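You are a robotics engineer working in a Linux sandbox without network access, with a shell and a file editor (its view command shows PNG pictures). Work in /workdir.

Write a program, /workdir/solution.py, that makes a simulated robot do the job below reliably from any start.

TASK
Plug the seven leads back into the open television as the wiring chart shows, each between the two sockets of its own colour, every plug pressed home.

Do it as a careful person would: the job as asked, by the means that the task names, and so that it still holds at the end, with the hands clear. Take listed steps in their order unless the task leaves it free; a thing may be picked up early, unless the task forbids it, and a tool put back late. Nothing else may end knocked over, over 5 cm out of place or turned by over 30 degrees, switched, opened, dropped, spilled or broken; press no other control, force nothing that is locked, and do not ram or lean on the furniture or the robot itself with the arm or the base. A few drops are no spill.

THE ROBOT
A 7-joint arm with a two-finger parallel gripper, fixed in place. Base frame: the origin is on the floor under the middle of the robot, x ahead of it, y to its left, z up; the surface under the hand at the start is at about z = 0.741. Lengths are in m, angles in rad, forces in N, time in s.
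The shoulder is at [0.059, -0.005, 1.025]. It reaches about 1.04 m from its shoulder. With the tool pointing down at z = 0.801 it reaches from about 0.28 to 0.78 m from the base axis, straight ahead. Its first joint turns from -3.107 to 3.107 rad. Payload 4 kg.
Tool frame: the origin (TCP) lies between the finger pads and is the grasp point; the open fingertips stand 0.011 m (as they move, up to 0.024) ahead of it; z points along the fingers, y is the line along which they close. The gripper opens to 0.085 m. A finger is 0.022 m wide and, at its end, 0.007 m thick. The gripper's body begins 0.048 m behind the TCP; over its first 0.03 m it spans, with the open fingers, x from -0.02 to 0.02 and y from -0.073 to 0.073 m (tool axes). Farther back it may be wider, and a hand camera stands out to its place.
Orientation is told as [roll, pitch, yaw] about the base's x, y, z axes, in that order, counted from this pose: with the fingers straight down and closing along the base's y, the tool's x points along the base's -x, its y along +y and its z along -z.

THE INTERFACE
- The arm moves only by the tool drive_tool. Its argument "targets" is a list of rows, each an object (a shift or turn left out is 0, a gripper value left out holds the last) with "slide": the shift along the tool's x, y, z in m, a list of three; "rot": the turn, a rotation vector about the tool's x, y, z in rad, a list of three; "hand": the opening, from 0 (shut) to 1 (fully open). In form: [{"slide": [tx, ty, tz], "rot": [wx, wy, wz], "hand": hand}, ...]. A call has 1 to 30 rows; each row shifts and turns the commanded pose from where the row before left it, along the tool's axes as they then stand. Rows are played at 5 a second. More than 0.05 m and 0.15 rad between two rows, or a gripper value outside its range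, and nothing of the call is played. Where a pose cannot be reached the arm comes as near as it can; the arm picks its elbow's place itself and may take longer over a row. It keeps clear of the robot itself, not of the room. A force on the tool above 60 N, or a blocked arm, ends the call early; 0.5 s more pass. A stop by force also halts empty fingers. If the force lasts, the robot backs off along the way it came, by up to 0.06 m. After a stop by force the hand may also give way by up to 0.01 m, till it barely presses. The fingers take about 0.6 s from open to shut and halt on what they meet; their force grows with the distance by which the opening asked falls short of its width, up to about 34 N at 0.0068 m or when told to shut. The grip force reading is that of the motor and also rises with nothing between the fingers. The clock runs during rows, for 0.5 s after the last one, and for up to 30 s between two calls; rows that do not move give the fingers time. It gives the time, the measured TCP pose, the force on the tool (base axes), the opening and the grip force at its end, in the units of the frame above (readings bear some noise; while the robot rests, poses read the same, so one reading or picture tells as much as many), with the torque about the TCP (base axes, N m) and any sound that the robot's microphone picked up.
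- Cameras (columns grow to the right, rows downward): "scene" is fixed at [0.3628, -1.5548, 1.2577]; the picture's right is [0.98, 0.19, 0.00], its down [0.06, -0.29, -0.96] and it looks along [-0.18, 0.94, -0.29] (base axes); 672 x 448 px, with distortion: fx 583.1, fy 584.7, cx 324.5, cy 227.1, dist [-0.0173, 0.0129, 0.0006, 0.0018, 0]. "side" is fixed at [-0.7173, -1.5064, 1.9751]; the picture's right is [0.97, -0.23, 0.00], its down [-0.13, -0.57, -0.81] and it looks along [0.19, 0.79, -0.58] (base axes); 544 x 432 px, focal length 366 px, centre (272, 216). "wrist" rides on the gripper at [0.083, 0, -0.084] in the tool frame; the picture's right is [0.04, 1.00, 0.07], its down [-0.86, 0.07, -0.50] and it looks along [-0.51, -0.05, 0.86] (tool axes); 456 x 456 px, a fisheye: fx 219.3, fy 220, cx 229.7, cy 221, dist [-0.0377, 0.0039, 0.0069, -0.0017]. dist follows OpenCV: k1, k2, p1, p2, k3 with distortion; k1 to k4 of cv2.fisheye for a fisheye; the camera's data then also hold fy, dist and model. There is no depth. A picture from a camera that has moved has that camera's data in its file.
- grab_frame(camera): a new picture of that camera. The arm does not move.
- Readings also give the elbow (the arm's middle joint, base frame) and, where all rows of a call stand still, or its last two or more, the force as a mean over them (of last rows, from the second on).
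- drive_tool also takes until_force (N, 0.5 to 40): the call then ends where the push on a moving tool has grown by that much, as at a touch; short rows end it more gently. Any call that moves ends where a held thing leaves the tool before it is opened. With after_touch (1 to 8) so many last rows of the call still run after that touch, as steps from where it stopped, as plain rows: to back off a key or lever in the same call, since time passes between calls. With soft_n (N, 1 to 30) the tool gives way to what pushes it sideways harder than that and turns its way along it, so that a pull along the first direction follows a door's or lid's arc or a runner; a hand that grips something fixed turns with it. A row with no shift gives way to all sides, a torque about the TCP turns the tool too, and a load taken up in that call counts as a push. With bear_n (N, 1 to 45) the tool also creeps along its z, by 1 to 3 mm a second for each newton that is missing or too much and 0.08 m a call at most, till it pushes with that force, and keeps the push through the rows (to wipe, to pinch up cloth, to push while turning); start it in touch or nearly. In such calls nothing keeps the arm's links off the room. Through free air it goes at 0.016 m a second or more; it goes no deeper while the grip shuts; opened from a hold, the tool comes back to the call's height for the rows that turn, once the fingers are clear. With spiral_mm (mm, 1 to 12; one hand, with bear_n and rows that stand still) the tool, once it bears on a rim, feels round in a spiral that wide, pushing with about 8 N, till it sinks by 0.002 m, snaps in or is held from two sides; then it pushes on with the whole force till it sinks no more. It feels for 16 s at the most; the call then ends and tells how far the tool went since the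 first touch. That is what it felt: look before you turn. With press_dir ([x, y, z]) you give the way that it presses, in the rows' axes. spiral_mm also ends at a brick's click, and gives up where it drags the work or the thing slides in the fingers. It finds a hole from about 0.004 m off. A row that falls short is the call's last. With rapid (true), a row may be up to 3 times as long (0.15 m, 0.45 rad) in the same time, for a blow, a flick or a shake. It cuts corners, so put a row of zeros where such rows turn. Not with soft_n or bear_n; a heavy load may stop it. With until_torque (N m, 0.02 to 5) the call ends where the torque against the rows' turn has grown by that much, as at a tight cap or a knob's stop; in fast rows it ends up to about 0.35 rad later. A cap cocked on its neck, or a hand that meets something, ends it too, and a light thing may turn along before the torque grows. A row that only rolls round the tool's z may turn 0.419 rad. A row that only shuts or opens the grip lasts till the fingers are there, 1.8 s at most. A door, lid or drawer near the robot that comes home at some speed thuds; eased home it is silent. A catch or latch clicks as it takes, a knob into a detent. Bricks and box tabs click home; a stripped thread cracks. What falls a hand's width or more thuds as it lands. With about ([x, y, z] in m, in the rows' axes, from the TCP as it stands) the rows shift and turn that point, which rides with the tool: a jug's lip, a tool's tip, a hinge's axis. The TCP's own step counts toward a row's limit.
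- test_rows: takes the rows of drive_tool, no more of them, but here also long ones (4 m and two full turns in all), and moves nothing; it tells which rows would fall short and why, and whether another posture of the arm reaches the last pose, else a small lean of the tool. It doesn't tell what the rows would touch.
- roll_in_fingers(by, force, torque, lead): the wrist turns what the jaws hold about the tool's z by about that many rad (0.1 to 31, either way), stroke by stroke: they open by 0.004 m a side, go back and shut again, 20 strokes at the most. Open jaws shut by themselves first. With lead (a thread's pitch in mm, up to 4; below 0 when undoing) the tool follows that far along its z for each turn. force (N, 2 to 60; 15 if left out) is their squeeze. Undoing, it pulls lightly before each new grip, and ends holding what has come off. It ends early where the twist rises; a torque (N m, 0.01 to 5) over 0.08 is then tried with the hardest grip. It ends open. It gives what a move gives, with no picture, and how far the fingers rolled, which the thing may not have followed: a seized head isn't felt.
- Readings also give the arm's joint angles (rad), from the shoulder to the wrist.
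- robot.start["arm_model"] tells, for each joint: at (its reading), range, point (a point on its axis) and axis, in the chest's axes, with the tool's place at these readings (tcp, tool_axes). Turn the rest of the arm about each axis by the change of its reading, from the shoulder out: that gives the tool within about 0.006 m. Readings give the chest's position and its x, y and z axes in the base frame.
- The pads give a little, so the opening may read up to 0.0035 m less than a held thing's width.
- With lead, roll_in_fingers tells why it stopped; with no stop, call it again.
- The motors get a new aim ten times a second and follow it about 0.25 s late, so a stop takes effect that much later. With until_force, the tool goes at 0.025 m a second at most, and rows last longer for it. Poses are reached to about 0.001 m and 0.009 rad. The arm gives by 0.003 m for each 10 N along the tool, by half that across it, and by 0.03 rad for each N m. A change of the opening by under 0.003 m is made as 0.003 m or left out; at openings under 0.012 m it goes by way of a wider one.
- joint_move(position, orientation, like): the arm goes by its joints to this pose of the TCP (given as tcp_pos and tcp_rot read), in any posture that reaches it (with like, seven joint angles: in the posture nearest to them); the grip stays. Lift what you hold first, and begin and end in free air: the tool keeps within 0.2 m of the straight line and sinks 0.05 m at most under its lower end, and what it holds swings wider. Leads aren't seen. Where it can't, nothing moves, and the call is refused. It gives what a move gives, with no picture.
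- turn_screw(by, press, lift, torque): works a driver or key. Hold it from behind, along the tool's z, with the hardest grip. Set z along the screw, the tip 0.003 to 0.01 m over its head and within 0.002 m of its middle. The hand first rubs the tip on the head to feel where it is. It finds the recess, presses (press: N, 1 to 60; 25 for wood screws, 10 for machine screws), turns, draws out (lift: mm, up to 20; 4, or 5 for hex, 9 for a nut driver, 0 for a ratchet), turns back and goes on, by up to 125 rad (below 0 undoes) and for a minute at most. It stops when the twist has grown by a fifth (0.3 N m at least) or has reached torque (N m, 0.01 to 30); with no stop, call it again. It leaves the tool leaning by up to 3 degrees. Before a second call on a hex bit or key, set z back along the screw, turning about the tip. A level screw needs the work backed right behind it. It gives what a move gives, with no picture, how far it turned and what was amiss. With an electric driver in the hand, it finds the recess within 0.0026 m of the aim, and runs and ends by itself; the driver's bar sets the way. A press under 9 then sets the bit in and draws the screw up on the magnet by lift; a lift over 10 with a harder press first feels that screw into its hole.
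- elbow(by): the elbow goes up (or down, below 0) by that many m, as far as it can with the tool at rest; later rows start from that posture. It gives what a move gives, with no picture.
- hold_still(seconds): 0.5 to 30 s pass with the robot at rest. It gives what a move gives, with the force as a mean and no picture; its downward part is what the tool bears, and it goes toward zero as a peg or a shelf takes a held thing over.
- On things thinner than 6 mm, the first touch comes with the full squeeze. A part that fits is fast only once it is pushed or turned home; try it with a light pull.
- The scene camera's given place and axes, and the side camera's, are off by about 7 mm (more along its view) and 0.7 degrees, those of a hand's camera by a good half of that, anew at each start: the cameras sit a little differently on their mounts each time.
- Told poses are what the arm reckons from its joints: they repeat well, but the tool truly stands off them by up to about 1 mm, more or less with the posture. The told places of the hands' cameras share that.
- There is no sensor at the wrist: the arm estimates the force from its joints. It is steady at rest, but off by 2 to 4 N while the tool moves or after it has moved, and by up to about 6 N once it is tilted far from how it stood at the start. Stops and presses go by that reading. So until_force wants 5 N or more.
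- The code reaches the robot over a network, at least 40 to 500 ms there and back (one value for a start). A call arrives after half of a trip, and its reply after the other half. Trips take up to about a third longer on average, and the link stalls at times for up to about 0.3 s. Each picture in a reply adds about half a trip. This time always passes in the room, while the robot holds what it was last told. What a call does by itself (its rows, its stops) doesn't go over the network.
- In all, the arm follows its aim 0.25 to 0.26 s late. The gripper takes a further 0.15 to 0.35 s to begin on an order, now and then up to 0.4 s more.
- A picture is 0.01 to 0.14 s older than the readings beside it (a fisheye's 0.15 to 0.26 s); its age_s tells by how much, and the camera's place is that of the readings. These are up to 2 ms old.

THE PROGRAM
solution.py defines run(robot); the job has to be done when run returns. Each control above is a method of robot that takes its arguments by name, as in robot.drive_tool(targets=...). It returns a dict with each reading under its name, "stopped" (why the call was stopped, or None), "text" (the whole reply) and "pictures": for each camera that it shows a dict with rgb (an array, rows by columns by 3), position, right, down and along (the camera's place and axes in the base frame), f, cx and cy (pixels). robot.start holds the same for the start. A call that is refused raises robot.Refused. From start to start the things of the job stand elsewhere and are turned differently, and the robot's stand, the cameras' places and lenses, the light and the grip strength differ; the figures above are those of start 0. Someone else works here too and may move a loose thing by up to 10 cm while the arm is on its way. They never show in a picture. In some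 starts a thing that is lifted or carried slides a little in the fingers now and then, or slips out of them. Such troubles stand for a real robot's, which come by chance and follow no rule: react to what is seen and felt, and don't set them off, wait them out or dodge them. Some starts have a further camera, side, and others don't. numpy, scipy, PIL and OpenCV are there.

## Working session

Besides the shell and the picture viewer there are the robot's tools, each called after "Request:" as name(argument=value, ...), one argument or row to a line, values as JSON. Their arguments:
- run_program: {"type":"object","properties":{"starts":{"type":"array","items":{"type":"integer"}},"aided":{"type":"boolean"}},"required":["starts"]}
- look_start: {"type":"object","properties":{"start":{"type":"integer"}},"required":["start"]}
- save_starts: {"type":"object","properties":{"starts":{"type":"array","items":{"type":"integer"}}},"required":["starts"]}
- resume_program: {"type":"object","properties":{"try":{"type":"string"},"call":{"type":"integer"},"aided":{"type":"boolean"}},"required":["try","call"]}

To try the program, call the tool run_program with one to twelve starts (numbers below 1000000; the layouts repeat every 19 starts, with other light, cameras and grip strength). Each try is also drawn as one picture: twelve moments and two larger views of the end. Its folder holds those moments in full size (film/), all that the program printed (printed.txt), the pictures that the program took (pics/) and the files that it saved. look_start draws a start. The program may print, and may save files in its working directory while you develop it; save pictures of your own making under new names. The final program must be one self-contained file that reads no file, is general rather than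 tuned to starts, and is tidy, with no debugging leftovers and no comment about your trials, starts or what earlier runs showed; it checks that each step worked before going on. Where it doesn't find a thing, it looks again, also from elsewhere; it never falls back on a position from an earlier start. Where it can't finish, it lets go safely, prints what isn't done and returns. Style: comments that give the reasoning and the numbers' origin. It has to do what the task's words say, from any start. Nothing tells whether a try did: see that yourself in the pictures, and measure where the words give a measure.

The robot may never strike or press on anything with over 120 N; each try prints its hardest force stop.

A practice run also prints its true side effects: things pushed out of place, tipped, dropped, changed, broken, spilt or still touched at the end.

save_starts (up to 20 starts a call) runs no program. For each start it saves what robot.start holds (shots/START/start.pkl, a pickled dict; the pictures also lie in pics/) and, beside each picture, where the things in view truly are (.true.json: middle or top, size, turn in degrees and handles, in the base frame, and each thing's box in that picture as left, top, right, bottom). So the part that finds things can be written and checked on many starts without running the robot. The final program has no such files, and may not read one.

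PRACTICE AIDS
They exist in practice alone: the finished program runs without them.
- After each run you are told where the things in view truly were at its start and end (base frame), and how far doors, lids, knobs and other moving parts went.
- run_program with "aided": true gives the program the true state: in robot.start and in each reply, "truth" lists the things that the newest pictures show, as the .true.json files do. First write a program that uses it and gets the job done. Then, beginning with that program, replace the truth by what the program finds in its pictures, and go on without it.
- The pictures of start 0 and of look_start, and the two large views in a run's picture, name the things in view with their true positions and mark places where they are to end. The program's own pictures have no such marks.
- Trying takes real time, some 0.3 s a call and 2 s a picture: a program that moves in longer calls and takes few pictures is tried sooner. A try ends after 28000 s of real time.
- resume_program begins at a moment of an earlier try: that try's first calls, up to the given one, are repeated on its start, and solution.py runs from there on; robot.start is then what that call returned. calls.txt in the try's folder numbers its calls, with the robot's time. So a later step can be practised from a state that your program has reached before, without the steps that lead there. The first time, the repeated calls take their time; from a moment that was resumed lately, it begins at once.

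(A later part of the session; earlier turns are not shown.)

```bash
cd /workdir; cat src/p3_plugs.py
```

```text
# ---------------------------------------------------------------------------
# Finding plugs
# ---------------------------------------------------------------------------

def colour_of(a_tint):
    return np.exp(a_tint @ np.array([[0.707, -0.707, 0], [0.408, 0.408, -0.816], [1, 1, 1]])) - 12


def shades(a_tint, gains, sheens=(0,)):
    """The tints that a paint takes in more or less light and with more or less sheen."""
    rgb = colour_of(a_tint)
    return tint([np.clip(gain * (rgb + sheen * rgb.min()), 0, 255)
                 for gain in gains for sheen in sheens])


def tint_distance(tints, samples):
    """Distance to the nearest sample; brightness counts a quarter."""
    scale = np.float32([1, 1, 0.25])
    a, b = tints * scale, samples * scale
    squares = (a * a).sum(-1)[..., None] - 2 * a @ b.T + (b * b).sum(-1)
    return np.sqrt(np.maximum(squares.min(-1), 1e-6))


class Paint:
    """Tells how much pixels look like one lead, by tables over all colours."""

    LEVELS = 64

    def __init__(self, name, tints, bench):
        every = tint((np.indices([self.LEVELS] * 3).reshape(3, -1).T + 0.5) * 256 / self.LEVELS)
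        lit, any_light = np.geomspace(0.6, 1.4, 5), np.geomspace(0.2, 1.4, 10)

        def distance(colour, gains):
            sheens = (0,) if colour == 'white' else (-0.6, -0.4, -0.2, 0, 0.3)
            return tint_distance(every, shades(tints[colour], gains, sheens))

        def likeness(own, rival):
            return np.exp(-0.5 * (own / 0.16) ** 2) / (1 + ((own + 0.01) / (rival + 0.01)) ** 3)

        greys = np.geomspace(0.03, 0.2 if name == 'white' else 1.3, 12)
        room = tint_distance(every, np.vstack([shades(bench, np.geomspace(0.3, 2, 10)),
                                               shades(tints['white'], greys)]))
        others = np.min([distance(colour, lit) for colour in tints if colour != name], 0)
        self.any_face = likeness(distance(name, any_light), np.minimum(room, others + 0.08))
        self.lit_face = likeness(distance(name, lit), np.minimum(room, others))
        metal = shades(tints['white'] + (0.03, 0.06, 0), np.geomspace(0.55, 1.5, 6))
        self.metal = np.exp(-0.5 * (tint_distance(every, metal) / 0.1) ** 2)
        self.rgb = colour_of(tints[name])
        self.tip_half = MM * np.array([4, 6 if name in ('red', 'blue', 'brown') else 4, 2.5])

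    def index(self, rgb):
        r, g, b = np.moveaxis((rgb * (self.LEVELS / 256)).astype(int), -1, 0)
        return (r * self.LEVELS + g) * self.LEVELS + b


def unlike(rgb, background):
    """0 where a colour is that of its background, toward 1 where it stands out."""
    squares = (((tint(rgb) - tint(background)) * np.float32([1, 1, 0.35])) ** 2).sum(-1)
    return squares ** 2 / (squares ** 2 + 0.075 ** 4)


def plug_candidates(views, paint, tv, around, reach, taken):
    """Places near 'around' where several views agree on a plug-sized patch of the paint."""
    step, spots = 3 * MM, []
    grid = plane_grid(reach[0], reach[1], step) + tv.into(around) * (1, 1, 0)
    ground = cv2.dilate(ground_height(grid, tv), np.ones((3, 3)))
    for lift in (8 * MM, 18 * MM, 28 * MM):
        points = tv.out(grid + (ground + lift)[..., None] * UP)
        total, weights = 0, 1e-6
        for view in views:
            pixels = view.project(points)
            like = paint.lit_face[paint.index(look_up(view.rgb, pixels))]
            like *= look_up(view.striking, pixels)
            distance = np.linalg.norm(points - view.camera.p, axis=-1)
            weight = look_up(view.free, pixels) * (0.4 / np.maximum(distance, 0.25)) ** 4
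            total, weights = total + weight * np.sqrt(like), weights + weight
        like = (total / (weights + 0.2)) ** 2
        # A plug fills 12 mm square; a cord is too thin for that and a board too wide.
        patch = cv2.blur(like, (5, 5))
        patch -= 0.7 * cv2.dilate(patch, cv2.circle(np.zeros((19, 19), np.uint8), (9, 9), 9, 1))
        for place in taken:
            patch[np.linalg.norm(points - place, axis=-1) < 0.02] = 0
        peaks = (patch == cv2.dilate(patch, np.ones((7, 7)))) & (patch > 0.1)
        spots += zip(patch[peaks], points[peaks])
    kept = []
    for score, place in sorted(spots, key=lambda s: -s[0]):
        if all(np.linalg.norm((place - other)[:2]) > 0.022 for other in kept):
            kept.append(place)
    return kept


class CloseUp:
    """The surroundings of a point, cut from a view as a pinhole picture of 0.5 mm a pixel."""

    HALF, PIXEL = 100, 0.5 * MM

    def __init__(self, view, point, paint):
        self.eye, along = view.camera.p, unit(point - view.camera.p)
        right = unit(np.cross(view.camera.R[:, 1], along))
        self.axes = np.array([right, np.cross(along, right), along]).T
        distance = np.linalg.norm(point - self.eye)
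        self.focal = distance / self.PIXEL
        self.grain = distance / view.focal[0]
        grid = plane_grid(*[self.HALF * self.PIXEL] * 2, self.PIXEL).transpose(1, 0, 2)
        pixels = view.project(Pose(point, self.axes).out(grid))
        rgb = look_up(view.rgb, pixels)
        index = paint.index(rgb)
        free = look_up(view.free, pixels)
        painted = paint.any_face[index]
        if free.max() > 0.5:
            painted *= unlike(rgb, np.median(rgb[free > 0.5], 0))
        self.sharp = np.float32(np.dstack([rgb, painted]))
        self.soft = cv2.GaussianBlur(self.sharp, (0, 0), 2)
        self.sharp = cv2.GaussianBlur(self.sharp, (0, 0), 0.8)
        self.marks = cv2.GaussianBlur(np.float32(np.dstack(
            [painted, paint.metal[index], np.clip(1.6 - rgb.max(-1) / 80, 0, 1), free])), (0, 0), 1.2)

    def project(self, p, R, points):
        """Pixels of plug points, for many poses (p, R) at once."""
        q = np.float32(points) @ np.float32(R.transpose(0, 2, 1) @ self.axes)
        q += np.float32((p - self.eye) @ self.axes)[:, None]
        return q[..., :2] * (self.focal / q[..., 2:]).astype(np.float32) + self.HALF


CORNERS = np.array(list(itertools.product((-1, 1), repeat=3)))
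EDGES = np.array([(i, j) for i in range(8) for j in range(i)
                  if (CORNERS[i] != CORNERS[j]).sum() == 1])
# The two faces that meet in each edge, as the axis of each face and its side of the box.
FACE_AXES = np.array([np.flatnonzero(CORNERS[i] == CORNERS[j]) for i, j in EDGES])
FACE_SIDES = np.take_along_axis(CORNERS[EDGES[:, 0]], FACE_AXES, 1)
TIP_MIDDLE = np.array([BODY_HALF[0] + TIP_LENGTH / 2, 0, 0])
PLUG_HULL = np.vstack([CORNERS * BODY_HALF, TIP_MIDDLE + CORNERS[4:] * (4, 5, 2.5) * MM])


def box_edges(close, p, R, middle, half, image, reach, count):
    """Looks to both sides of a box's edges, at 'count' places on each.

    Returns the picture inside and outside, and how much each edge counts as a part of the
    outline and as a fold between two faces in sight (its length in mm, or nothing).
    """
    corners = close.project(p, R, middle + CORNERS * half)
    a, b = corners[:, EDGES[:, 0]], corners[:, EDGES[:, 1]]
    length = np.linalg.norm(b - a, axis=-1) + 1e-6
    normal = (b - a)[..., ::-1] * np.float32([1, -1]) / length[..., None]
    normal *= np.sign((normal * (a - corners.mean(1)[:, None])).sum(-1))[..., None]
    shares = np.float32((np.arange(count) + 0.7) / (count + 0.4))[:, None]
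    on = a[:, :, None] + (b - a)[:, :, None] * shares
    across = np.float32(reach / close.PIXEL) * normal[:, :, None]
    inside, outside = (look_up(image, side.reshape(len(p), -1, 2)).reshape(*on.shape[:3], -1)
                       for side in (on - across, on + across))
    eye = np.einsum('hi,hij->hj', close.eye - p, R) - middle
    facing = (eye[:, FACE_AXES] * FACE_SIDES - half[FACE_AXES])
    widths = facing / np.linalg.norm(eye, axis=1)[:, None, None] * 2 * half[FACE_AXES[:, ::-1]]
    length *= look_up(close.marks, (a + b) / 2)[..., 3] * (close.PIXEL / MM)
    outline = length * ((widths > 0).sum(-1) == 1)
    fold = length * np.clip(widths.min(-1) / reach - 1, 0, 1)
    return inside, outside, outline, fold


def behind_body(close, p, R, points):
    """Which of these plug points the plug's own body hides."""
    rays = np.einsum('hi,hij->hj', close.eye - p, R)[:, None] - points + 1e-9
    first, second = (-BODY_HALF - points) / rays, (BODY_HALF - points) / rays
    enter, leave = np.minimum(first, second).max(-1), np.maximum(first, second).min(-1)
    return (enter < leave) & (leave > 0)


def contrast(difference):
    """0 to 1, half way at a step of 35 grey levels."""
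    size = np.sqrt(np.einsum('...c,...c', difference[..., :3], difference[..., :3]))
    return size / (size + 35)


def plug_score(closeups, paint, p, R, rough):
    """How well plugs at many poses (p, R) explain the close-ups: about 1 at best.

    It rewards paint inside the outline and not outside, contrast along the outline and the
    folds, metal at the tip, black at the boot and paint again on the cord.
    """
    tip_points = TIP_MIDDLE + CORNERS * paint.tip_half * 0.55
    tip_edges = TIP_MIDDLE + CORNERS[EDGES].mean(1) * paint.tip_half + (0.1 * MM, 0, 0)
    tail = MM * np.array([(-x, 0, 0) for x in (12, 17, 21, 25)])
    points = np.vstack([CORNERS * BODY_HALF * 0.55, tip_points, tail])
    total, weights = 0, 0.05
    for close in closeups:
        image, reach = (close.soft, 2.2 * MM) if rough else (close.sharp, 1.2 * close.grain)
        inside, outside, outline, fold = box_edges(
            close, p, R, 0, BODY_HALF, image, reach, 3 if rough else 5)
        step = inside - outside
        score = (outline * (contrast(step) * (0.4 + 0.6 * inside[..., 3]) + 0.4 * step[..., 3]
                            - 0.25).mean(-1)).sum(-1)
        painted = np.minimum(inside[..., 3], outside[..., 3]).mean(-1)
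        score += (fold * (contrast(step.mean(2)) * (0.4 + 0.6 * painted) - 0.15)).sum(-1)
        inside, outside, outline, _ = box_edges(
            close, p, R, TIP_MIDDLE, paint.tip_half, image, reach, 2)
        outline *= ~behind_body(close, p, R, tip_edges)
        score += (outline * (contrast(inside - outside).mean(-1) - 0.35)).sum(-1)
        marks = look_up(close.marks, close.project(p, R, points))
        shown = marks[..., 3].copy()
        shown[:, 8:] *= ~behind_body(close, p, R, points[8:])
        for part, mark, worth in ((slice(0, 8), 0, 30), (slice(8, 16), 1, 20),
                                  (slice(16, 17), 2, 6), (slice(17, 20), 0, 12)):
            score += worth * (shown[:, part] * (marks[:, part, mark] - 0.4)).mean(1)
        total += score
        weights += close.marks[70:130, 70:130, 3].mean()
    return total / weights / 110


def climb(score, starts, spreads, rounds):
    """Improves poses by random steps that shrink as they close in.

    'spreads' holds the first steps' sizes along and about a plug's own axes.
    Returns (score, pose) for each start, the best first.
    """
    random, tries, kept = np.random.default_rng(0), 72, 12
    n = len(starts)
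    p, R = np.array([s.p for s in starts]), np.array([s.R for s in starts])
    cover = np.tile(np.eye(6), (n, 1, 1))
    rank = np.log(kept + 0.5) - np.log(np.arange(1, kept + 1))
    rank /= rank.sum()

    def moved(steps):
        x = steps * spreads
        spin = turn(x[..., 3:].reshape(-1, 3)).reshape(n, -1, 3, 3)
        return ((p[:, None] + x[..., :3] @ R.transpose(0, 2, 1)).reshape(-1, 3),
                (R[:, None] @ spin).reshape(-1, 3, 3))

    for _ in range(rounds):
        steps = random.normal(size=(n, tries, 6)) @ np.linalg.cholesky(cover).transpose(0, 2, 1)
        order = np.argsort(-score(*moved(steps)).reshape(n, tries))[:, :kept]
        best = np.take_along_axis(steps, order[..., None], 1)
        cover = 0.4 * cover + 0.6 * np.einsum('k,nki,nkj->nij', rank, best, best)
        p, R = moved((rank @ best)[:, None])
    return sorted(zip(score(p, R), map(Pose, p, R)), key=lambda found: -found[0])


def plug_turn(R1, R2):
    """The angle between two plugs; half a turn about its axis leaves a plug the same."""
    cosines = (R1 * R2).sum(0)
    return np.arccos(np.clip((cosines[0] + abs(cosines[1] + cosines[2]) - 1) / 2, -1, 1))


def close_ups(views, place, paint):
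    """The five nearest views that show a place."""
    closeups = [CloseUp(view, place, paint) for view in views]
    closeups = [c for c in closeups if c.marks[82:118, 82:118, 3].mean() > 0.5]
    return sorted(closeups, key=lambda c: c.grain)[:5]


def oddness(tv, place, anchors):
    """A function that tells how unlikely it is that a plug near a place has the poses (p, R).

    It cannot sink into what it lies on, it seldom hangs over it or points up, and its cord,
    which leaves each plug straight for 15 mm, has to reach the socket that anchors it.
    """
    cell, centre = 2 * MM, tv.into(place)
    ground = np.float32(ground_height(centre + plane_grid(0.06, 0.06, cell), tv))
    ground = cv2.erode(ground, np.ones((3, 3)))

    def odd(p, R):
        points = tv.into(PLUG_HULL @ R.transpose(0, 2, 1) + p[:, None])
        under = look_up(ground, np.clip((points - centre)[..., 1::-1] / cell + 30, 0, 60))
        air = (points[..., 2] - under).min(1) / MM
        cost = 0.02 * np.maximum(-air - 1.5, 0) + 0.004 * np.clip(air - 1.5, 0, 10)
        for anchor in anchors:
            span = np.linalg.norm(p - 0.029 * R[..., 0] - (anchor + 0.039 * UP), axis=-1)
            cost += 20 * np.maximum(span + 0.03 - CORD_LENGTH, 0)
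        return cost + 0.3 * np.maximum(R[:, 2, 0] - 0.1, 0)

    return odd


def outline_fit(closeups, paint, odd, place, guess=None):
    """(score, pose) of the plug at about this place, however it lies, or near a guess."""
    def score(p, R, rough=False):
        return plug_score(closeups, paint, p, R, rough) - odd(p, R)

    if guess is None:
        angles = list(itertools.product(range(0, 360, 20), (0, 25, 50, 70), (0, 45, 90, 135)))
        R = Rotation.from_euler('ZYX', angles, degrees=True).as_matrix()
        shifts = MM * np.array([(0, 0, 0), (0, 0, -5), (4, 0, -2), (-4, 0, -2), (0, 4, -2),
                                (0, -4, -2)])
        scores = np.array([score(np.tile(place + s, (len(R), 1)), R, True) for s in shifts])
        starts = []
        for k in np.argsort(-scores.max(0))[:60]:
            if all(plug_turn(R[k], start.R) > 0.6 for start in starts):
                starts.append(Pose(place + shifts[scores[:, k].argmax()], R[k]))
    else:
        starts = [guess] * 2
    rough = climb(lambda p, R: score(p, R, True), starts[:6], [2.5 * MM] * 3 + [0.18] * 3, 8)
    return climb(score, [pose for _, pose in rough[:3]], [0.8 * MM] * 3 + [0.08] * 3, 14)[0]


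# The corners of a box's faces, in order round each, by axis and side.
QUADS = np.array([[np.flatnonzero(CORNERS[:, axis] == side) for side in (-1, 1)]
                  for axis in range(3)])[..., [0, 1, 3, 2]]


class Sketch:
    """Compares a close-up, pixel by pixel, with a drawn plug near the given poses.

    Each face is drawn in one shade, which is fitted, since the light is not known. The ground
    behind the plug is filled in from around it.
    """

    def __init__(self, close, paint, poses):
        self.close = close
        self.parts = [(TIP_MIDDLE, paint.tip_half), (np.zeros(3), BODY_HALF),
                      MM * np.array([(-12, 0, 0), (2, 3, 3)]),            # boot
                      MM * np.array([(-17, 0, 0), (3, 1.7, 1.7)])]        # the cord's straight end
        self.step = max(close.grain, 0.7 * MM) / close.PIXEL
        outlines = close.project(np.array([q.p for q in poses]), np.array([q.R for q in poses]),
                                 MM * np.vstack([CORNERS * (11, 9, 6), CORNERS * (19, 6, 3)]))
        self.origin = outlines.min((0, 1)) - 7 * self.step
        outlines = np.round((outlines - self.origin) / self.step).astype(np.int32)
        self.grid = np.float32(np.indices(outlines.max((0, 1)) + 8).T)
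        pixels = np.ascontiguousarray(self.origin + self.grid * self.step)
        self.rgb = cv2.GaussianBlur(look_up(close.sharp, pixels), (0, 0), 0.5)[..., :3]
        painted, _, black, free = np.moveaxis(look_up(close.marks, pixels), -1, 0)
        free, covered = np.float32(free > 0.9), np.zeros(free.shape, np.float32)
        for outline in outlines.reshape(-1, 8, 2):
            cv2.fillConvexPoly(covered, cv2.convexHull(outline), 1)
        # The television's black parts count as ground even right by the plug, or else they
        # would pass for its shaded faces.
        black = cv2.erode(np.float32((black > 0.9) & (painted < 0.2)), np.ones((3, 3)))
        around = np.maximum(1 - cv2.dilate(covered, np.ones((5, 5))), 30 * black)
        around = free * around * (1.02 - painted) + 1e-6
        sums = np.dstack([self.rgb * around[..., None], around])
        sums = cv2.GaussianBlur(sums, (0, 0), 1.5) + 0.01 * cv2.GaussianBlur(sums, (0, 0), 6)
        self.ground = sums[..., :3] / sums[..., 3:]
        free = cv2.erode(free, np.ones((2, 2)), anchor=(0, 0))
        self.used = (free * cv2.dilate(covered, np.ones((9, 9))))[:-1, :-1] > 0
        self.unexplained = (self._features(self.rgb - self.ground) ** 2).sum()
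        # A face may be much lighter or darker than expected, but its hue is off by little.
        metal, body = np.full(3, 170.0), 0.7 * paint.rgb
        self.shades = np.float32([metal] * 3 + [body] * 3 + [0.2 * metal, body])
        self.stiffness = 12 * block_diag(*[
            np.linalg.cholesky(np.linalg.inv(0.4 * np.outer(s, s) + 200 * (np.eye(3) + 1))).T
            for s in self.shades])

    def _features(self, image):
        """Steps between neighbours, which soft shadows hardly change, and a little of the level."""
        at = image[:-1, :-1][self.used]
        return np.vstack([at / 4, image[1:, :-1][self.used] - at, image[:-1, 1:][self.used] - at])

    def _faces(self, pose, middle, half, blur):
        """How much of each pixel the three near faces of a box cover."""
        corners = self.close.project(pose.p[None], pose.R[None], middle + CORNERS * half)[0]
        eye = pose.into(self.close.eye) - middle
        quads = ((corners - self.origin) / self.step)[QUADS[np.arange(3), (eye > 0).astype(int)]]
        normals = unit((np.roll(quads, -1, 1) - quads)[..., ::-1] * (1, -1))
        normals *= np.sign((normals * (quads.mean(1)[:, None] - quads)).sum(-1))[..., None]
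        inside = self.grid @ np.float32(normals.reshape(12, 2).T)
        inside -= np.float32((normals * quads).sum(-1).ravel())
        s = np.tanh(inside * np.float32(0.8 / blur))
        return (np.maximum(s[..., 0::4] + s[..., 2::4], 0) * np.float32((np.abs(eye) > half) / 4)
                * np.maximum(s[..., 1::4] + s[..., 3::4], 0))

    def misfit(self, pose, blur):
        layers = [self._faces(pose, middle, half, blur) for middle, half in self.parts]
        layers[2:] = [layer.sum(-1, keepdims=True) for layer in layers[2:]]
        left = np.float32(1)
        for layer in layers if pose.into(self.close.eye)[0] > 0 else layers[::-1]:     # near to far
            total = layer.sum(-1, keepdims=True)
            layer *= np.minimum(left / (total + 1e-6), 1)
            left = np.maximum(left - total, 0)
        A = self._features(np.dstack(layers))
        b = self._features(self.rgb - left * self.ground) - A @ self.shades
        change = np.linalg.solve(np.kron(A.T @ A, np.eye(3)) + self.stiffness.T @ self.stiffness,
                                 (A.T @ b).ravel())
        return np.append(b - A @ np.float32(change.reshape(-1, 3)), self.stiffness @ change)


def descend(misfit, steps):
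    """Gauss-Newton from zero, with slopes taken over the given steps. Returns (cost, x)."""
    x = np.zeros(len(steps))
    errors = misfit(x)
    for _ in range(12):
        J = np.array([misfit(x + step) - errors for step in np.diag(steps)])
        move = -np.linalg.solve(J @ J.T * (1 + 0.01 * np.eye(len(x))), J @ errors)
        move *= steps / max(1, np.abs(move).max() / 12)
        better, at = min(((misfit(x + k * move), x + k * move) for k in (1, 2.2)),
                         key=lambda tried: tried[0] @ tried[0])
        if better @ better > 0.999 * (errors @ errors):
            break
        errors, x = better, at
    return errors @ errors, x


def sketch_fit(closeups, paint, guesses, axes, spreads, shifts=np.eye(3)):
    """(misfit, pose) of the plug that is drawn most like the close-ups, near one of the guesses.

    The misfit is the share of the pictures' contrast that stays unexplained. 'spreads' tells how
    far off a guess may well be, along and about the given axes.
    """
    sketches = [Sketch(close, paint, guesses) for close in closeups]
    scale = np.sqrt(sum(sketch.unexplained for sketch in sketches) + 1)

    def moved(guess, x):
        return Pose(guess.p + shifts @ x[:3], turn(axes @ x[3:6]) @ guess.R)

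    def misfit(guess, x):
        pose, blur = moved(guess, x), np.exp(x[6])
        return np.concatenate([sketch.misfit(pose, blur) / scale for sketch in sketches]
                              + [0.06 * x / (*spreads, 0.5)])

    found = []
    for guess in guesses:
        cost, x = descend(functools.partial(misfit, guess),
                          np.array([0.1 * MM] * 3 + [0.01] * 3 + [0.03]))
        found.append((cost, moved(guess, x)))
    return min(found, key=lambda f: f[0])


def fit_plug(views, paint, odd, place):
    """(merit, pose) of the plug at about this place: its outline's score less its misfit."""
    closeups = close_ups(views, place, paint)
    if len(closeups) < 2:
        return -1.0, Pose(place, np.eye(3))
    score, pose = outline_fit(closeups, paint, odd, place)
    if score < 0.3:
        return -1.0, pose
    # The outline tells least well how a plug is rolled and pitched and which end is which.
    angles = [(0, 0, roll) for roll in (0, 45, 90, 135)] + [(0, 35, 0), (0, 35, 90), (180, 0, 0)]
    level = turn(azimuth(pose.R[:, 0]) * UP)
    guesses = [pose] + [Pose(pose.p, R) for R in
                        level @ Rotation.from_euler('ZYX', angles, degrees=True).as_matrix()
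                        if odd(pose.p[None], R[None]) < 0.2]
    loosely = [0.01] * 3 + [1.0] * 3
    _, pose = sketch_fit(closeups, paint, guesses, np.eye(3), loosely)
    misfit, pose = sketch_fit(closeups, paint, [pose], np.eye(3), loosely)
    DBG('   fit', len(closeups), score, misfit, pose.p * 1e3)
    return score - misfit, pose


def refit(view, closeup, paint, guesses, axes, spreads):
    """As sketch_fit, from one view. That tells next to nothing of depth, so of all shifts
    that look alike only the likeliest is allowed: the one square to the ray, in units of spread.
    """
    ray = unit((guesses[0].p - view.camera.p) @ axes / spreads[:3])
    shifts = axes * spreads[:3] @ (np.eye(3) - np.outer(ray, ray)) / spreads[:3]
    return sketch_fit([closeup], paint, guesses, axes, spreads, shifts)


def track_plug(view, paint, tv, guess):
    """(misfit, pose) of a plug that may have slid or rolled a little on the ground."""
    closeup = CloseUp(view, guess.p, paint)
    _, rough = outline_fit([closeup], paint, oddness(tv, guess.p, []), guess.p, guess)
    spreads = np.array([5 * MM, 5 * MM, MM, 0.08, 0.08, 0.2])
    ray = unit((rough.p - view.camera.p) / spreads[:3])
    slid = rough.p + ray * spreads[:3] * (ray @ ((guess.p - rough.p) / spreads[:3]))
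    return refit(view, closeup, paint, [guess, Pose(slid, guess.R), Pose(slid, rough.R)],
                 np.eye(3), spreads)


def closing_axis(held):
    """Which of a held plug's axes the pads close along."""
    return np.argmax(np.abs(held.R[1]))


def squared_up(held, closing):
    """A plug's pose in the tool frame once the pads have centred it and turned it flat."""
    across = held.R[:, closing] * np.copysign(1, held.R[1, closing])
    return Pose(held.p * (1, 0, 1), shortest_turn(across, (0, 1, 0)) @ held.R)


def fit_held(view, paint, held, doubt):
    """The pose, in the tool frame, of the plug between the pads; 'doubt' widens the search."""
    guess, closing = view.tool * held, closing_axis(held)
    closeup = CloseUp(view, guess.p, paint)
    closeup.marks[..., 3] = 1
    spreads = np.array([3 * MM * doubt, 1.5 * MM * doubt, 1.5 * MM * doubt, 0.005, 0.005, 0.005])
    spreads[[closing, 3 + closing]] = MM, 0.03 * doubt
    misfit, pose = refit(view, closeup, paint, [guess], guess.R, spreads)
    return squared_up(view.tool.inverse() * pose, closing)
```

```bash
cd /workdir; cat src/p4_arm.py
```

```text
# ---------------------------------------------------------------------------
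# The arm
# ---------------------------------------------------------------------------

# Every joint mid-range: the hand points down from well above the bench, its camera ahead.
NEUTRAL = [0.0, 0.1, 0.0, 1.6, 0.0, 1.3, 0.0]


class Setback(Exception):
    """A step did not work out."""


def in_steps(path, shift, angle):
    """The poses after the first along a path, at most a shift and an angle apart."""
    steps = []
    for a, b in zip(path, path[1:]):
        distance, turned = a.gap(b)
        n = int(np.ceil(max(distance / shift, turned / angle, 1e-6)))
        steps += [a.toward(b, (i + 1) / n) for i in range(n)]
    return steps


def as_rows(poses):
    steps = [a.inverse() * b for a, b in zip(poses, poses[1:])]
    return [{'slide': step.p.tolist(), 'rot': rotvec(step.R).tolist()} for step in steps]


class Kinematics:
    """The told arm model, worked for many postures at once."""

    def __init__(self, start):
        model = start['arm_model']
        chest = Pose(start['chest position'], np.array(start['chest axes']).T)
        self.at = np.array(model['at'])
        self.low, self.high = np.array(model['range']).T
        self.points = chest.out(model['point'])
        self.axes = unit(np.array(model['axis']) @ chest.R.T)
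        self.tool = Pose(start['tcp_pos'], tool_axes(start['tcp_rot']))
        self.skew = np.cross(np.eye(3), self.axes[:, None])

    def forward(self, q):
        """Tool place and axes, and a point on each joint's axis with its direction."""
        angle = (q - self.at)[..., None, None]
        spins = np.eye(3) + np.sin(angle) * self.skew + (1 - np.cos(angle)) * (self.skew @ self.skew)
        R, point = np.tile(np.eye(3), (len(q), 1, 1)), np.tile(self.points[0], (len(q), 1))
        points, axes = [], []
        for j, link in enumerate(np.diff(np.vstack([self.points, self.tool.p]), axis=0)):
            points.append(point)
            axes.append(R @ self.axes[j])
            R = R @ spins[:, j]
            point = point + R @ link
        return point, R @ self.tool.R, np.stack(points, 1), np.stack(axes, 1)

    def step(self, q, pose):
        """One least-motion step toward a pose; also how far off it was before (m)."""
        p, R, points, axes = self.forward(q)
        lever = 0.3         # the hand's length, to weigh turns against shifts
        error = np.hstack([pose.p - p, lever * rotvec(pose.R @ R.transpose(0, 2, 1))])
        J = np.concatenate([np.cross(axes, p[:, None] - points), lever * axes], -1)
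        dq = (J @ np.linalg.solve(J.transpose(0, 2, 1) @ J + 1e-5 * np.eye(6), error[..., None]))
        dq = dq[..., 0] / np.maximum(np.abs(dq).max(1) / 0.5, 1)
        return q + dq, np.linalg.norm(error, axis=1)

    def postures(self, pose):
        """A spread of postures that reach a pose."""
        q = np.random.default_rng(0).uniform(self.low, self.high, (60, 7)) * 0.8
        q[:, 0], q[:, 1] = azimuth(pose.p) + 0.5 * q[:, 0], 0.6 * np.abs(q[:, 1])
        for _ in range(25):
            q, off = self.step(q, pose)
            q = np.clip(q, self.low + 0.05, self.high - 0.05)
        return q[off < MM]

    def margins(self, q, path, room):
        """For each starting posture, the least room (rad) that is left along a path.

        The arm follows rows by least joint motion, so where it ends up can be foreseen, except
        close to a straight wrist. Below 0 the path fails. 1 cm off an obstacle counts 0.1 rad.
        """
        margin = np.full(len(q), 0.5)
        for pose in in_steps(path, 0.03, 0.1):
            if not (margin > -0.05).any():
                break
            before, (q, _) = q, self.step(q, pose)
            points = self.forward(q)[2]
            margin = np.min([margin, (q - self.low).min(1), (self.high - q).min(1),
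                             0.5 - np.abs(q - before).max(1), 0.1 + 0.5 * np.abs(q[:, 5]),
                             q[:, 3] - 0.25, 10 * room.arm_clearance(points, pose)], 0)
        return margin


class Arm:
    """Moves the robot and keeps its last readings."""

    def __init__(self, robot):
        self.robot, self.state = robot, robot.start
        self.kinematics = Kinematics(robot.start)
        self.mount = np.zeros(6)    # how far the wrist camera sits off its told place
        self.sounds = ''            # what has been heard lately

    @property
    def pose(self):
        return Pose(self.state['tcp_pos'], tool_axes(self.state['tcp_rot']))

    @property
    def joints(self):
        return np.array(self.state['joint angles'])

    @property
    def opening(self):
        return self.state['grip_width']

    @property
    def force(self):
        return np.array(self.state['ft_force'])

    def drive(self, rows, **options):
        """Plays rows; False if something stopped them."""
        self.state = self.robot.drive_tool(targets=rows, **options)
        self.sounds += str(self.state.get('heard') or '')
        return not self.state['stopped']

    def follow(self, path, pace=1.0, guard=None):
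        """Goes through poses in straight lines; False if stopped, as by 'guard' newtons more."""
        steps = in_steps([self.pose] + path, 0.045 * pace, 0.14 * pace)
        rows = as_rows([self.pose] + steps)
        options = {'until_force': guard} if guard else {}
        if not all(self.drive(rows[i:i + 30], **options) for i in range(0, len(rows), 30)):
            return False
        # A row out of reach falls short without a word.
        distance, angle = self.pose.gap(path[-1])
        return distance < 0.015 and angle < 0.06

    def grip(self, opening):
        self.drive([{'hand': min(opening / 0.085, 1.0)}, {}])

    def look(self):
        # A fisheye picture is up to 0.26 s old, so the hand has to stand that long first.
        self.drive([{}])
        picture = self.robot.grab_frame(camera='wrist')['pictures']['wrist']
        return View(picture, self.pose, self.opening, self.mount)

    def margin_from_here(self, path, room):
        return self.kinematics.margins(self.joints[None], [self.pose] + path, room)[0]

    def postures_for(self, path, room):
        """(margin, posture) for starting a path from above: roomy and near ones first."""
        above = room.above(path[0])
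        q = self.kinematics.postures(above)
        if not len(q):
            return []
        margins = self.kinematics.margins(q, [above] + path, room)
        merit = np.minimum(margins, 0.35) * (1 - 0.08 * np.abs(q - self.joints).max(1))
        return [(margins[k], q[k]) for k in np.argsort(-merit) if margins[k] > 0]

    def move_joints(self, pose, posture):
        """Goes by the joints to a pose, in a posture like the given one; False if refused."""
        try:
            self.state = self.robot.joint_move(
                position=pose.p.tolist(), orientation=tool_rpy(pose.R).tolist(), like=list(posture))
        except self.robot.Refused:
            DBG('   refused', posture)
            return False
        return True

    def change_posture(self, posture, room):
        """Goes by the joints to a posture, unless the hand would swing into the chart."""
        p, R = self.kinematics.forward(np.linspace(self.joints, posture, 12))[:2]
        swing = list(map(Pose, p, R))
        return room.passable(swing) and self.move_joints(swing[-1], posture)

    def get_ready(self, path, room):
        """Takes the empty hand to a path's start, in a posture that can follow all of it."""
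        def direct():
            way = room.way(self.pose, path[0])
            clear = room.passable([self.pose] + way)
            return self.margin_from_here(way + path, room) if clear else -1, way

        margin, way = direct()
        if margin < 0.15:
            better = [q for m, q in self.postures_for(path, room) if m > 1.3 * margin]
            DBG('   posture', margin, len(better))
            if better:
                self.rise(room)
                if not any(self.change_posture(q, room) for q in better[:6]):
                    self.change_posture(NEUTRAL, room)
                    self.change_posture(better[0], room)
                margin, way = direct()
        # The arm has a joint to spare, with which it gets round a limit that it only grazes.
        return margin > -0.05 and self.follow(way)

    def rise(self, room):
        """Goes up to travelling height, or as far as the joints allow."""
        for share, top in itertools.product((1, 0.6, 0.3), (room.above, room.raised)):
            up = self.pose.toward(top(self.pose), share)
            if self.margin_from_here([up], room) > 0 and room.passable([self.pose, up]):
                return self.follow([up])
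        return False
```

```bash
cd /workdir; cat src/p5_plan.py | head -n 270
```

```text
# ---------------------------------------------------------------------------
# Planning
# ---------------------------------------------------------------------------

# Heights over the sockets: the empty hand travels over the finished leads, and a carried lead's
# free plug clears the seated plugs.
TRAVEL_HEIGHT, CARRY_HEIGHT = 0.17, 0.25
# A finished lead arches this high over its plugs: a 0.22 m cord across about 0.1 m.
ARCH_HEIGHT = 0.08
# A plug is brought to a stand this far over the place where it is to go.
HOVER = 0.03


def attitude(yaw, pitch, roll=0.0):
    """A plug's axes; a pitch above 0 puts its tip down."""
    return Rotation.from_euler('ZYX', (yaw, pitch, roll)).as_matrix()


def arch(a, b, bulge):
    angle = np.linspace(0, np.pi, 13)[:, None]
    return a + (b - a) * (1 - np.cos(angle)) / 2 + bulge * np.sin(angle)


def upright(R):
    return shortest_turn(R[:, 2], -UP) @ R


def eased(pose):
    """The hand turned as suits the wrist up high: pointing down, and outward when far out."""
    tilt = np.clip(2.5 * (np.hypot(*pose.p[:2]) - 0.55), 0, 0.7)
    z = np.sin(tilt) * heading(azimuth(pose.p)) - np.cos(tilt) * UP
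    return Pose(pose.p, shortest_turn(-UP, z) @ upright(pose.R))


class Room:
    """What the hand and arm have to keep off: bench, television, chart, plugs and cords."""

    CELL, HALF = 2 * MM, np.array([0.5, 0.8])

    def __init__(self, tv, chart):
        self.tv, self.chart = tv, chart
        self.bare = np.float32(ground_height(plane_grid(*self.HALF, self.CELL), tv))
        self.hull = np.vstack([box_surface(*box, 0.03) for box in hand_boxes(0.04)])
        self.furnish([])

    def furnish(self, leads, in_hand=None, without=()):
        """Puts in the leads, but not the cord of the one in hand, nor the plugs 'without'."""
        heights, cords = self.bare.copy(), [np.zeros((0, 3))]
        for lead in leads:
            plugs = [self.tv.inverse() * plug for plug in lead.loose if plug not in without]
            if lead.done:
                cords.append(arch(*(SOCKETS[lead.sockets] + 0.03 * UP), ARCH_HEIGHT * UP))
            elif lead.seated and plugs and lead is not in_hand:
                # With one end loose the arch is lower, and may have fallen to either side.
                a, b = SOCKETS[lead.seated[0]] + 0.045 * UP, plugs[0].out((-0.03, 0, 0))
                aside = 0.03 * unit(np.cross(b - a, UP))
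                cords += [arch(a, b, 0.04 * UP + k * aside) for k in (-1, 0, 1)]
            # A seated plug stands 20 mm high; its boot and the stiff end of the cord add 10.
            plugs += [Pose(SOCKETS[k] + 0.02 * UP, attitude(0, np.pi / 2)) for k in lead.seated]
            for plug in plugs:
                corners = plug.out(CORNERS * BODY_HALF)
                outline = cv2.convexHull(np.round(self._cells(corners)).astype(np.int32))
                cv2.fillConvexPoly(heights, outline, float(corners[:, 2].max()))
        self.heights = cv2.dilate(np.maximum(heights, self.bare), np.ones((3, 3)))
        self.arches = self.tv.out(np.vstack(cords))

    def _cells(self, local):
        return ((local[..., :2] + self.HALF) / self.CELL)[..., ::-1]

    def air_under(self, points):
        local = self.tv.into(points)
        j, i = np.moveaxis(np.round(self._cells(local)).astype(int), -1, 0)
        return local[..., 2] - self.heights[np.clip(i, 0, self.heights.shape[0] - 1),
                                            np.clip(j, 0, self.heights.shape[1] - 1)]

    def off_chart(self, points):
        """Distance to the wedge that the chart and its stand make, or to the wall behind it."""
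        local = self.chart.into(points)
        behind = (points - self.chart.p) @ unit(self.chart.R[:, 0] * (1, 1, 0)) - 0.2
        wedge = np.max([local[..., 2], np.abs(local[..., 1]) - CHART_HALF_WIDTH,
                        local[..., 0] - CHART_HEIGHT, behind], 0)
        return np.minimum(wedge, 0.42 - self.tv.into(points)[..., 0])

    def arm_clearance(self, joints, tool):
        """For each posture, how far the links from elbow to hand (5 cm radius) keep off things."""
        elbow, wrist, flange = joints[:, 3], joints[:, 5], tool.out((0, 0, -0.2))
        points = np.stack([elbow + s * (wrist - elbow) for s in (0, 0.25, 0.5, 0.75, 1)]
                          + [(wrist + flange) / 2], 1)
        return np.minimum(self.air_under(points), self.off_chart(points)).min(1) - 0.06

    def hand_clearance(self, tool, opening):
        """How far the pads, and the rest of the hand, keep off things."""
        pads, rest = (tool.out(points) for points in hand_points(round(opening, 3)))
        return (self.air_under(pads).min(),
                min(self.air_under(rest).min(), self.off_chart(tool.out(self.hull)).min() - 0.008))

    def passable(self, path):
        """Whether the hand stays off the chart all along a path."""
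        points = np.array([pose.out(self.hull) for pose in in_steps(path, 0.03, 0.2)])
        return self.off_chart(points).min() > 0.01

    def brushing(self, path):
        """The share of an arch by which the hand presses into finished leads along a path."""
        boxes = hand_boxes(0.03) + np.array([-0.008, 0.008])[:, None]
        touched = np.zeros(len(self.arches), bool)
        for pose in in_steps(path, 0.02, 0.2):
            local = pose.into(self.arches)[:, None]
            touched |= ((local > boxes[:, 0]) & (local < boxes[:, 1])).all(-1).any(-1)
        return touched.sum() / 13

    def off_arches(self, a, b):
        """Seen from above, how far the line from a to b passes from the finished leads."""
        line = a + np.linspace(0, 1, 30)[:, None, None] * (b - a)
        return np.linalg.norm((line - self.arches)[..., :2], axis=-1).min(initial=1.0)

    def raised(self, pose):
        lowest = self.tv.into(pose.out(self.hull))[:, 2].min()
        return pose.shifted(max(TRAVEL_HEIGHT - lowest, 0) * UP)

    def above(self, pose):
        """The pose at travelling height from which the hand comes down to this one."""
        top = self.raised(eased(pose))
        for _ in range(10):
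            if self.off_chart(top.out(self.hull)).min() < 0.03:
                top = top.shifted(-0.02 * self.tv.R[:, 0])
        return top

    def way(self, a, b):
        """From a to b: straight where that is well clear of everything, else over the top."""
        points = np.array([pose.out(self.hull) for pose in in_steps([a, b], 0.03, 0.2)])
        distance, angle = a.gap(b)
        if distance < 0.25 and angle < 0.8 and self.air_under(points).min() > 0.02 \
                and not self.brushing([a, b]):
            return [b]
        return [self.above(a), self.above(b), b]


@functools.lru_cache(maxsize=None)
def hand_points(opening):
    boxes = hand_boxes(opening)
    return (np.vstack([box_surface(*box, 0.004) for box in boxes[:2]]),
            np.vstack([box_surface(*box, 0.01) for box in boxes[2:]]))


# The hand's pose for taking a plug, the plug's in the tool frame, the width that the pads close
# on and how far they open for it.
Grasp = collections.namedtuple('Grasp', 'cost plug tool held width opening')


def opening_for(tool, width, room):
    """The wider of two openings with which the hand fits round a plug or a cord, or None.

    A plug may roll as the hand comes down, so both leave room for its 22 mm diagonal.
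    """
    if room.hand_clearance(tool, width)[0] > 0.5 * MM:
        for opening in (0.034, 0.027) if width > 0.01 else (0.024, 0.016):
            pads, rest = room.hand_clearance(tool, opening)
            if pads > 0.5 * MM and rest > 0.005:
                return opening
    return None


def hand_behind(plug, face, width, camera, slant, skew, swivel, rise):
    """The hand's pose on a plug: slanted against its axis toward a face, skewed about that axis,
    swivelled to the side, and with the middle of the fingertips 'rise' over the axis.
    """
    up = turn(skew * plug.R[:, 0]) @ face
    along = turn(swivel * up) @ plug.R[:, 0]
    z = np.cos(slant) * along - np.sin(slant) * up
    x = camera * (np.sin(slant) * along + np.cos(slant) * up)
    # The leading corner of a pad (11 mm from its middle) stays 2.5 mm short of the body's
    # front, which comes to rest on the socket.
    end = plug.p + (BODY_HALF[0] - 0.0025 - 0.011 * np.sin(slant)) * along + rise * up
    return Pose(end - fingertip(width) * z, np.array([x, np.cross(z, x), z]).T)


def grasps(plug, room):
    """Ways to take a plug from behind, by either pair of its faces, fit for plugging it in.

    The hand slants against the plug's axis: enough to keep its back off the ground now, and as
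    little as may be, since it leans by as much over the socket. Up to 48 degrees the camera has
    room under it there; for a steeper slant the camera has to be on the side of the cord.
    """
    along = plug.R[:, 0]
    level = unit(UP - along[2] * along)
    for closing, side, (camera, least, most) in itertools.product(
            (1, 2), (1, -1), ((1, 18, 33), (1, 36, 48), (-1, 45, 66))):
        face, width = side * plug.R[:, 3 - closing], 2 * BODY_HALF[closing]
        roll = np.arctan2(np.cross(face, level) @ along, face @ level)
        if abs(roll) > np.radians(65) and along[2] > -0.8:
            continue
        # The closing pads turn a plug flat, most readily onto its broad faces, so the hand need
        # not roll fully. The lower they reach past its axis, the less it can pivot between them.
        play = 0.39 if closing == 1 else 0.7
        skews = {np.clip(roll, -limit, limit) for limit in np.linspace(0, play, 4)}
        options = sorted(
            ((slant / 0.52) ** 2 + 3 * (skew / play) ** 2 + (swivel / 0.18) ** 2, slant, skew, swivel)
            for slant in np.radians(range(least, most + 1, 3))
            for skew in skews for swivel in (0, 0.24, -0.24))
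        best = None
        for cost, slant, skew, swivel in options:
            for rise in np.arange(np.floor(11 * np.cos(slant) - 1.5), -2.5, -1) * MM:
                tool = hand_behind(plug, face, width, camera, slant, skew, swivel, rise)
                opening = (best is None or cost < best.cost) and opening_for(tool, width, room)
                if not opening:
                    break
                total = cost + (rise / 0.006 + np.sin(slant) / 2) ** 2 + 1.0 * (opening < 0.03)
                if best is None or total < best.cost:
                    held = squared_up(tool.inverse() * plug, closing)
                    best = Grasp(total, plug, tool, held, width, opening)
        if best:
            yield best


def hauls(plug, room):
    """Ways to take a plug, or the cord behind it, from above, only to lay it somewhere better."""
    options = sorted(
        (150 * abs(ahead) + (swivel / 0.35) ** 2 * (1 + min(plug.R[2, 0], 0)) + abs(tilt)
         + 300 * (0.005 - dip), ahead, swivel, tilt, dip)
        for ahead, swivel, tilt, dip in itertools.product(
            (0, 0.005, 0.01, -0.028), (0, 0.3, -0.3, 0.6, -0.6, 0.9, -0.9), (0, 0.35, -0.35),
            (0.005, 0.003, 0.001, -0.001)) if ahead >= 0 or dip > 0)
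    for flip in (0, np.pi):
        for cost, ahead, swivel, tilt, dip in options:
            yaw = azimuth(plug.R[:, 0]) + swivel + flip
            hand = eased(Pose(plug.out((ahead, 0, 0)), tool_axes((0, 0, yaw))))
            hand = hand.nudged([0, 0, 0, 0, tilt, 0])
            width = 2 * (CORD_RADIUS if ahead < 0 else BODY_HALF[2])
            tool = hand.shifted(-dip * UP - fingertip(width) * hand.R[:, 2])
            opening = opening_for(tool, width, room)
            if opening:
                yield Grasp(cost, plug, tool, tool.inverse() * plug, width, opening)
                break


def seat(tv, socket, flip):
    """A plug's pose when it is home; it fits either way round."""
    return tv * Pose(SOCKETS[socket] + BODY_HALF[0] * UP, attitude(flip * np.pi, np.pi / 2))


def both_ways(angle):
    """A turn the short way round and the long."""
    short = wrap(angle)
    return short, short - np.copysign(2 * np.pi, short)


def awkwardness(lying, room):
    """How badly a place suits a loose plug. It should be even, on the bench (which may end 2 cm
    in front of the television), in easy reach and away from the chart.
    """
    patch = lying.p + plane_grid(0.03, 0.03, 0.005) @ turn(azimuth(lying.R[:, 0]) * UP).T
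    air = room.air_under(patch)
    return (6 * np.mean(air < air.max() - 0.005) + 1.0 * (np.ptp(air) > 0.005)
            + 150 * max(-0.095 - room.tv.into(lying.p)[0], 0)
            + 20 * max(abs(np.hypot(*lying.p[:2]) - 0.53) - 0.15, 0)
            + 100 * max(0.05 - room.off_chart(patch).min(), 0))


def put_on_ground(plug, room):
    return plug.shifted(-room.air_under(plug.out(PLUG_HULL)).min() * UP)


# Where the free plug of a carried lead is to touch down, and the pose that it comes to rest in.
Drape = collections.namedtuple('Drape', 'cost landing lying')


def drapes(first, second, fall, room):
    """Ways to lay a lead out from the first socket toward a side of the television.

    Laid out along the slot, the cord is not twisted. Its arch falls away from the leaning hand,
```

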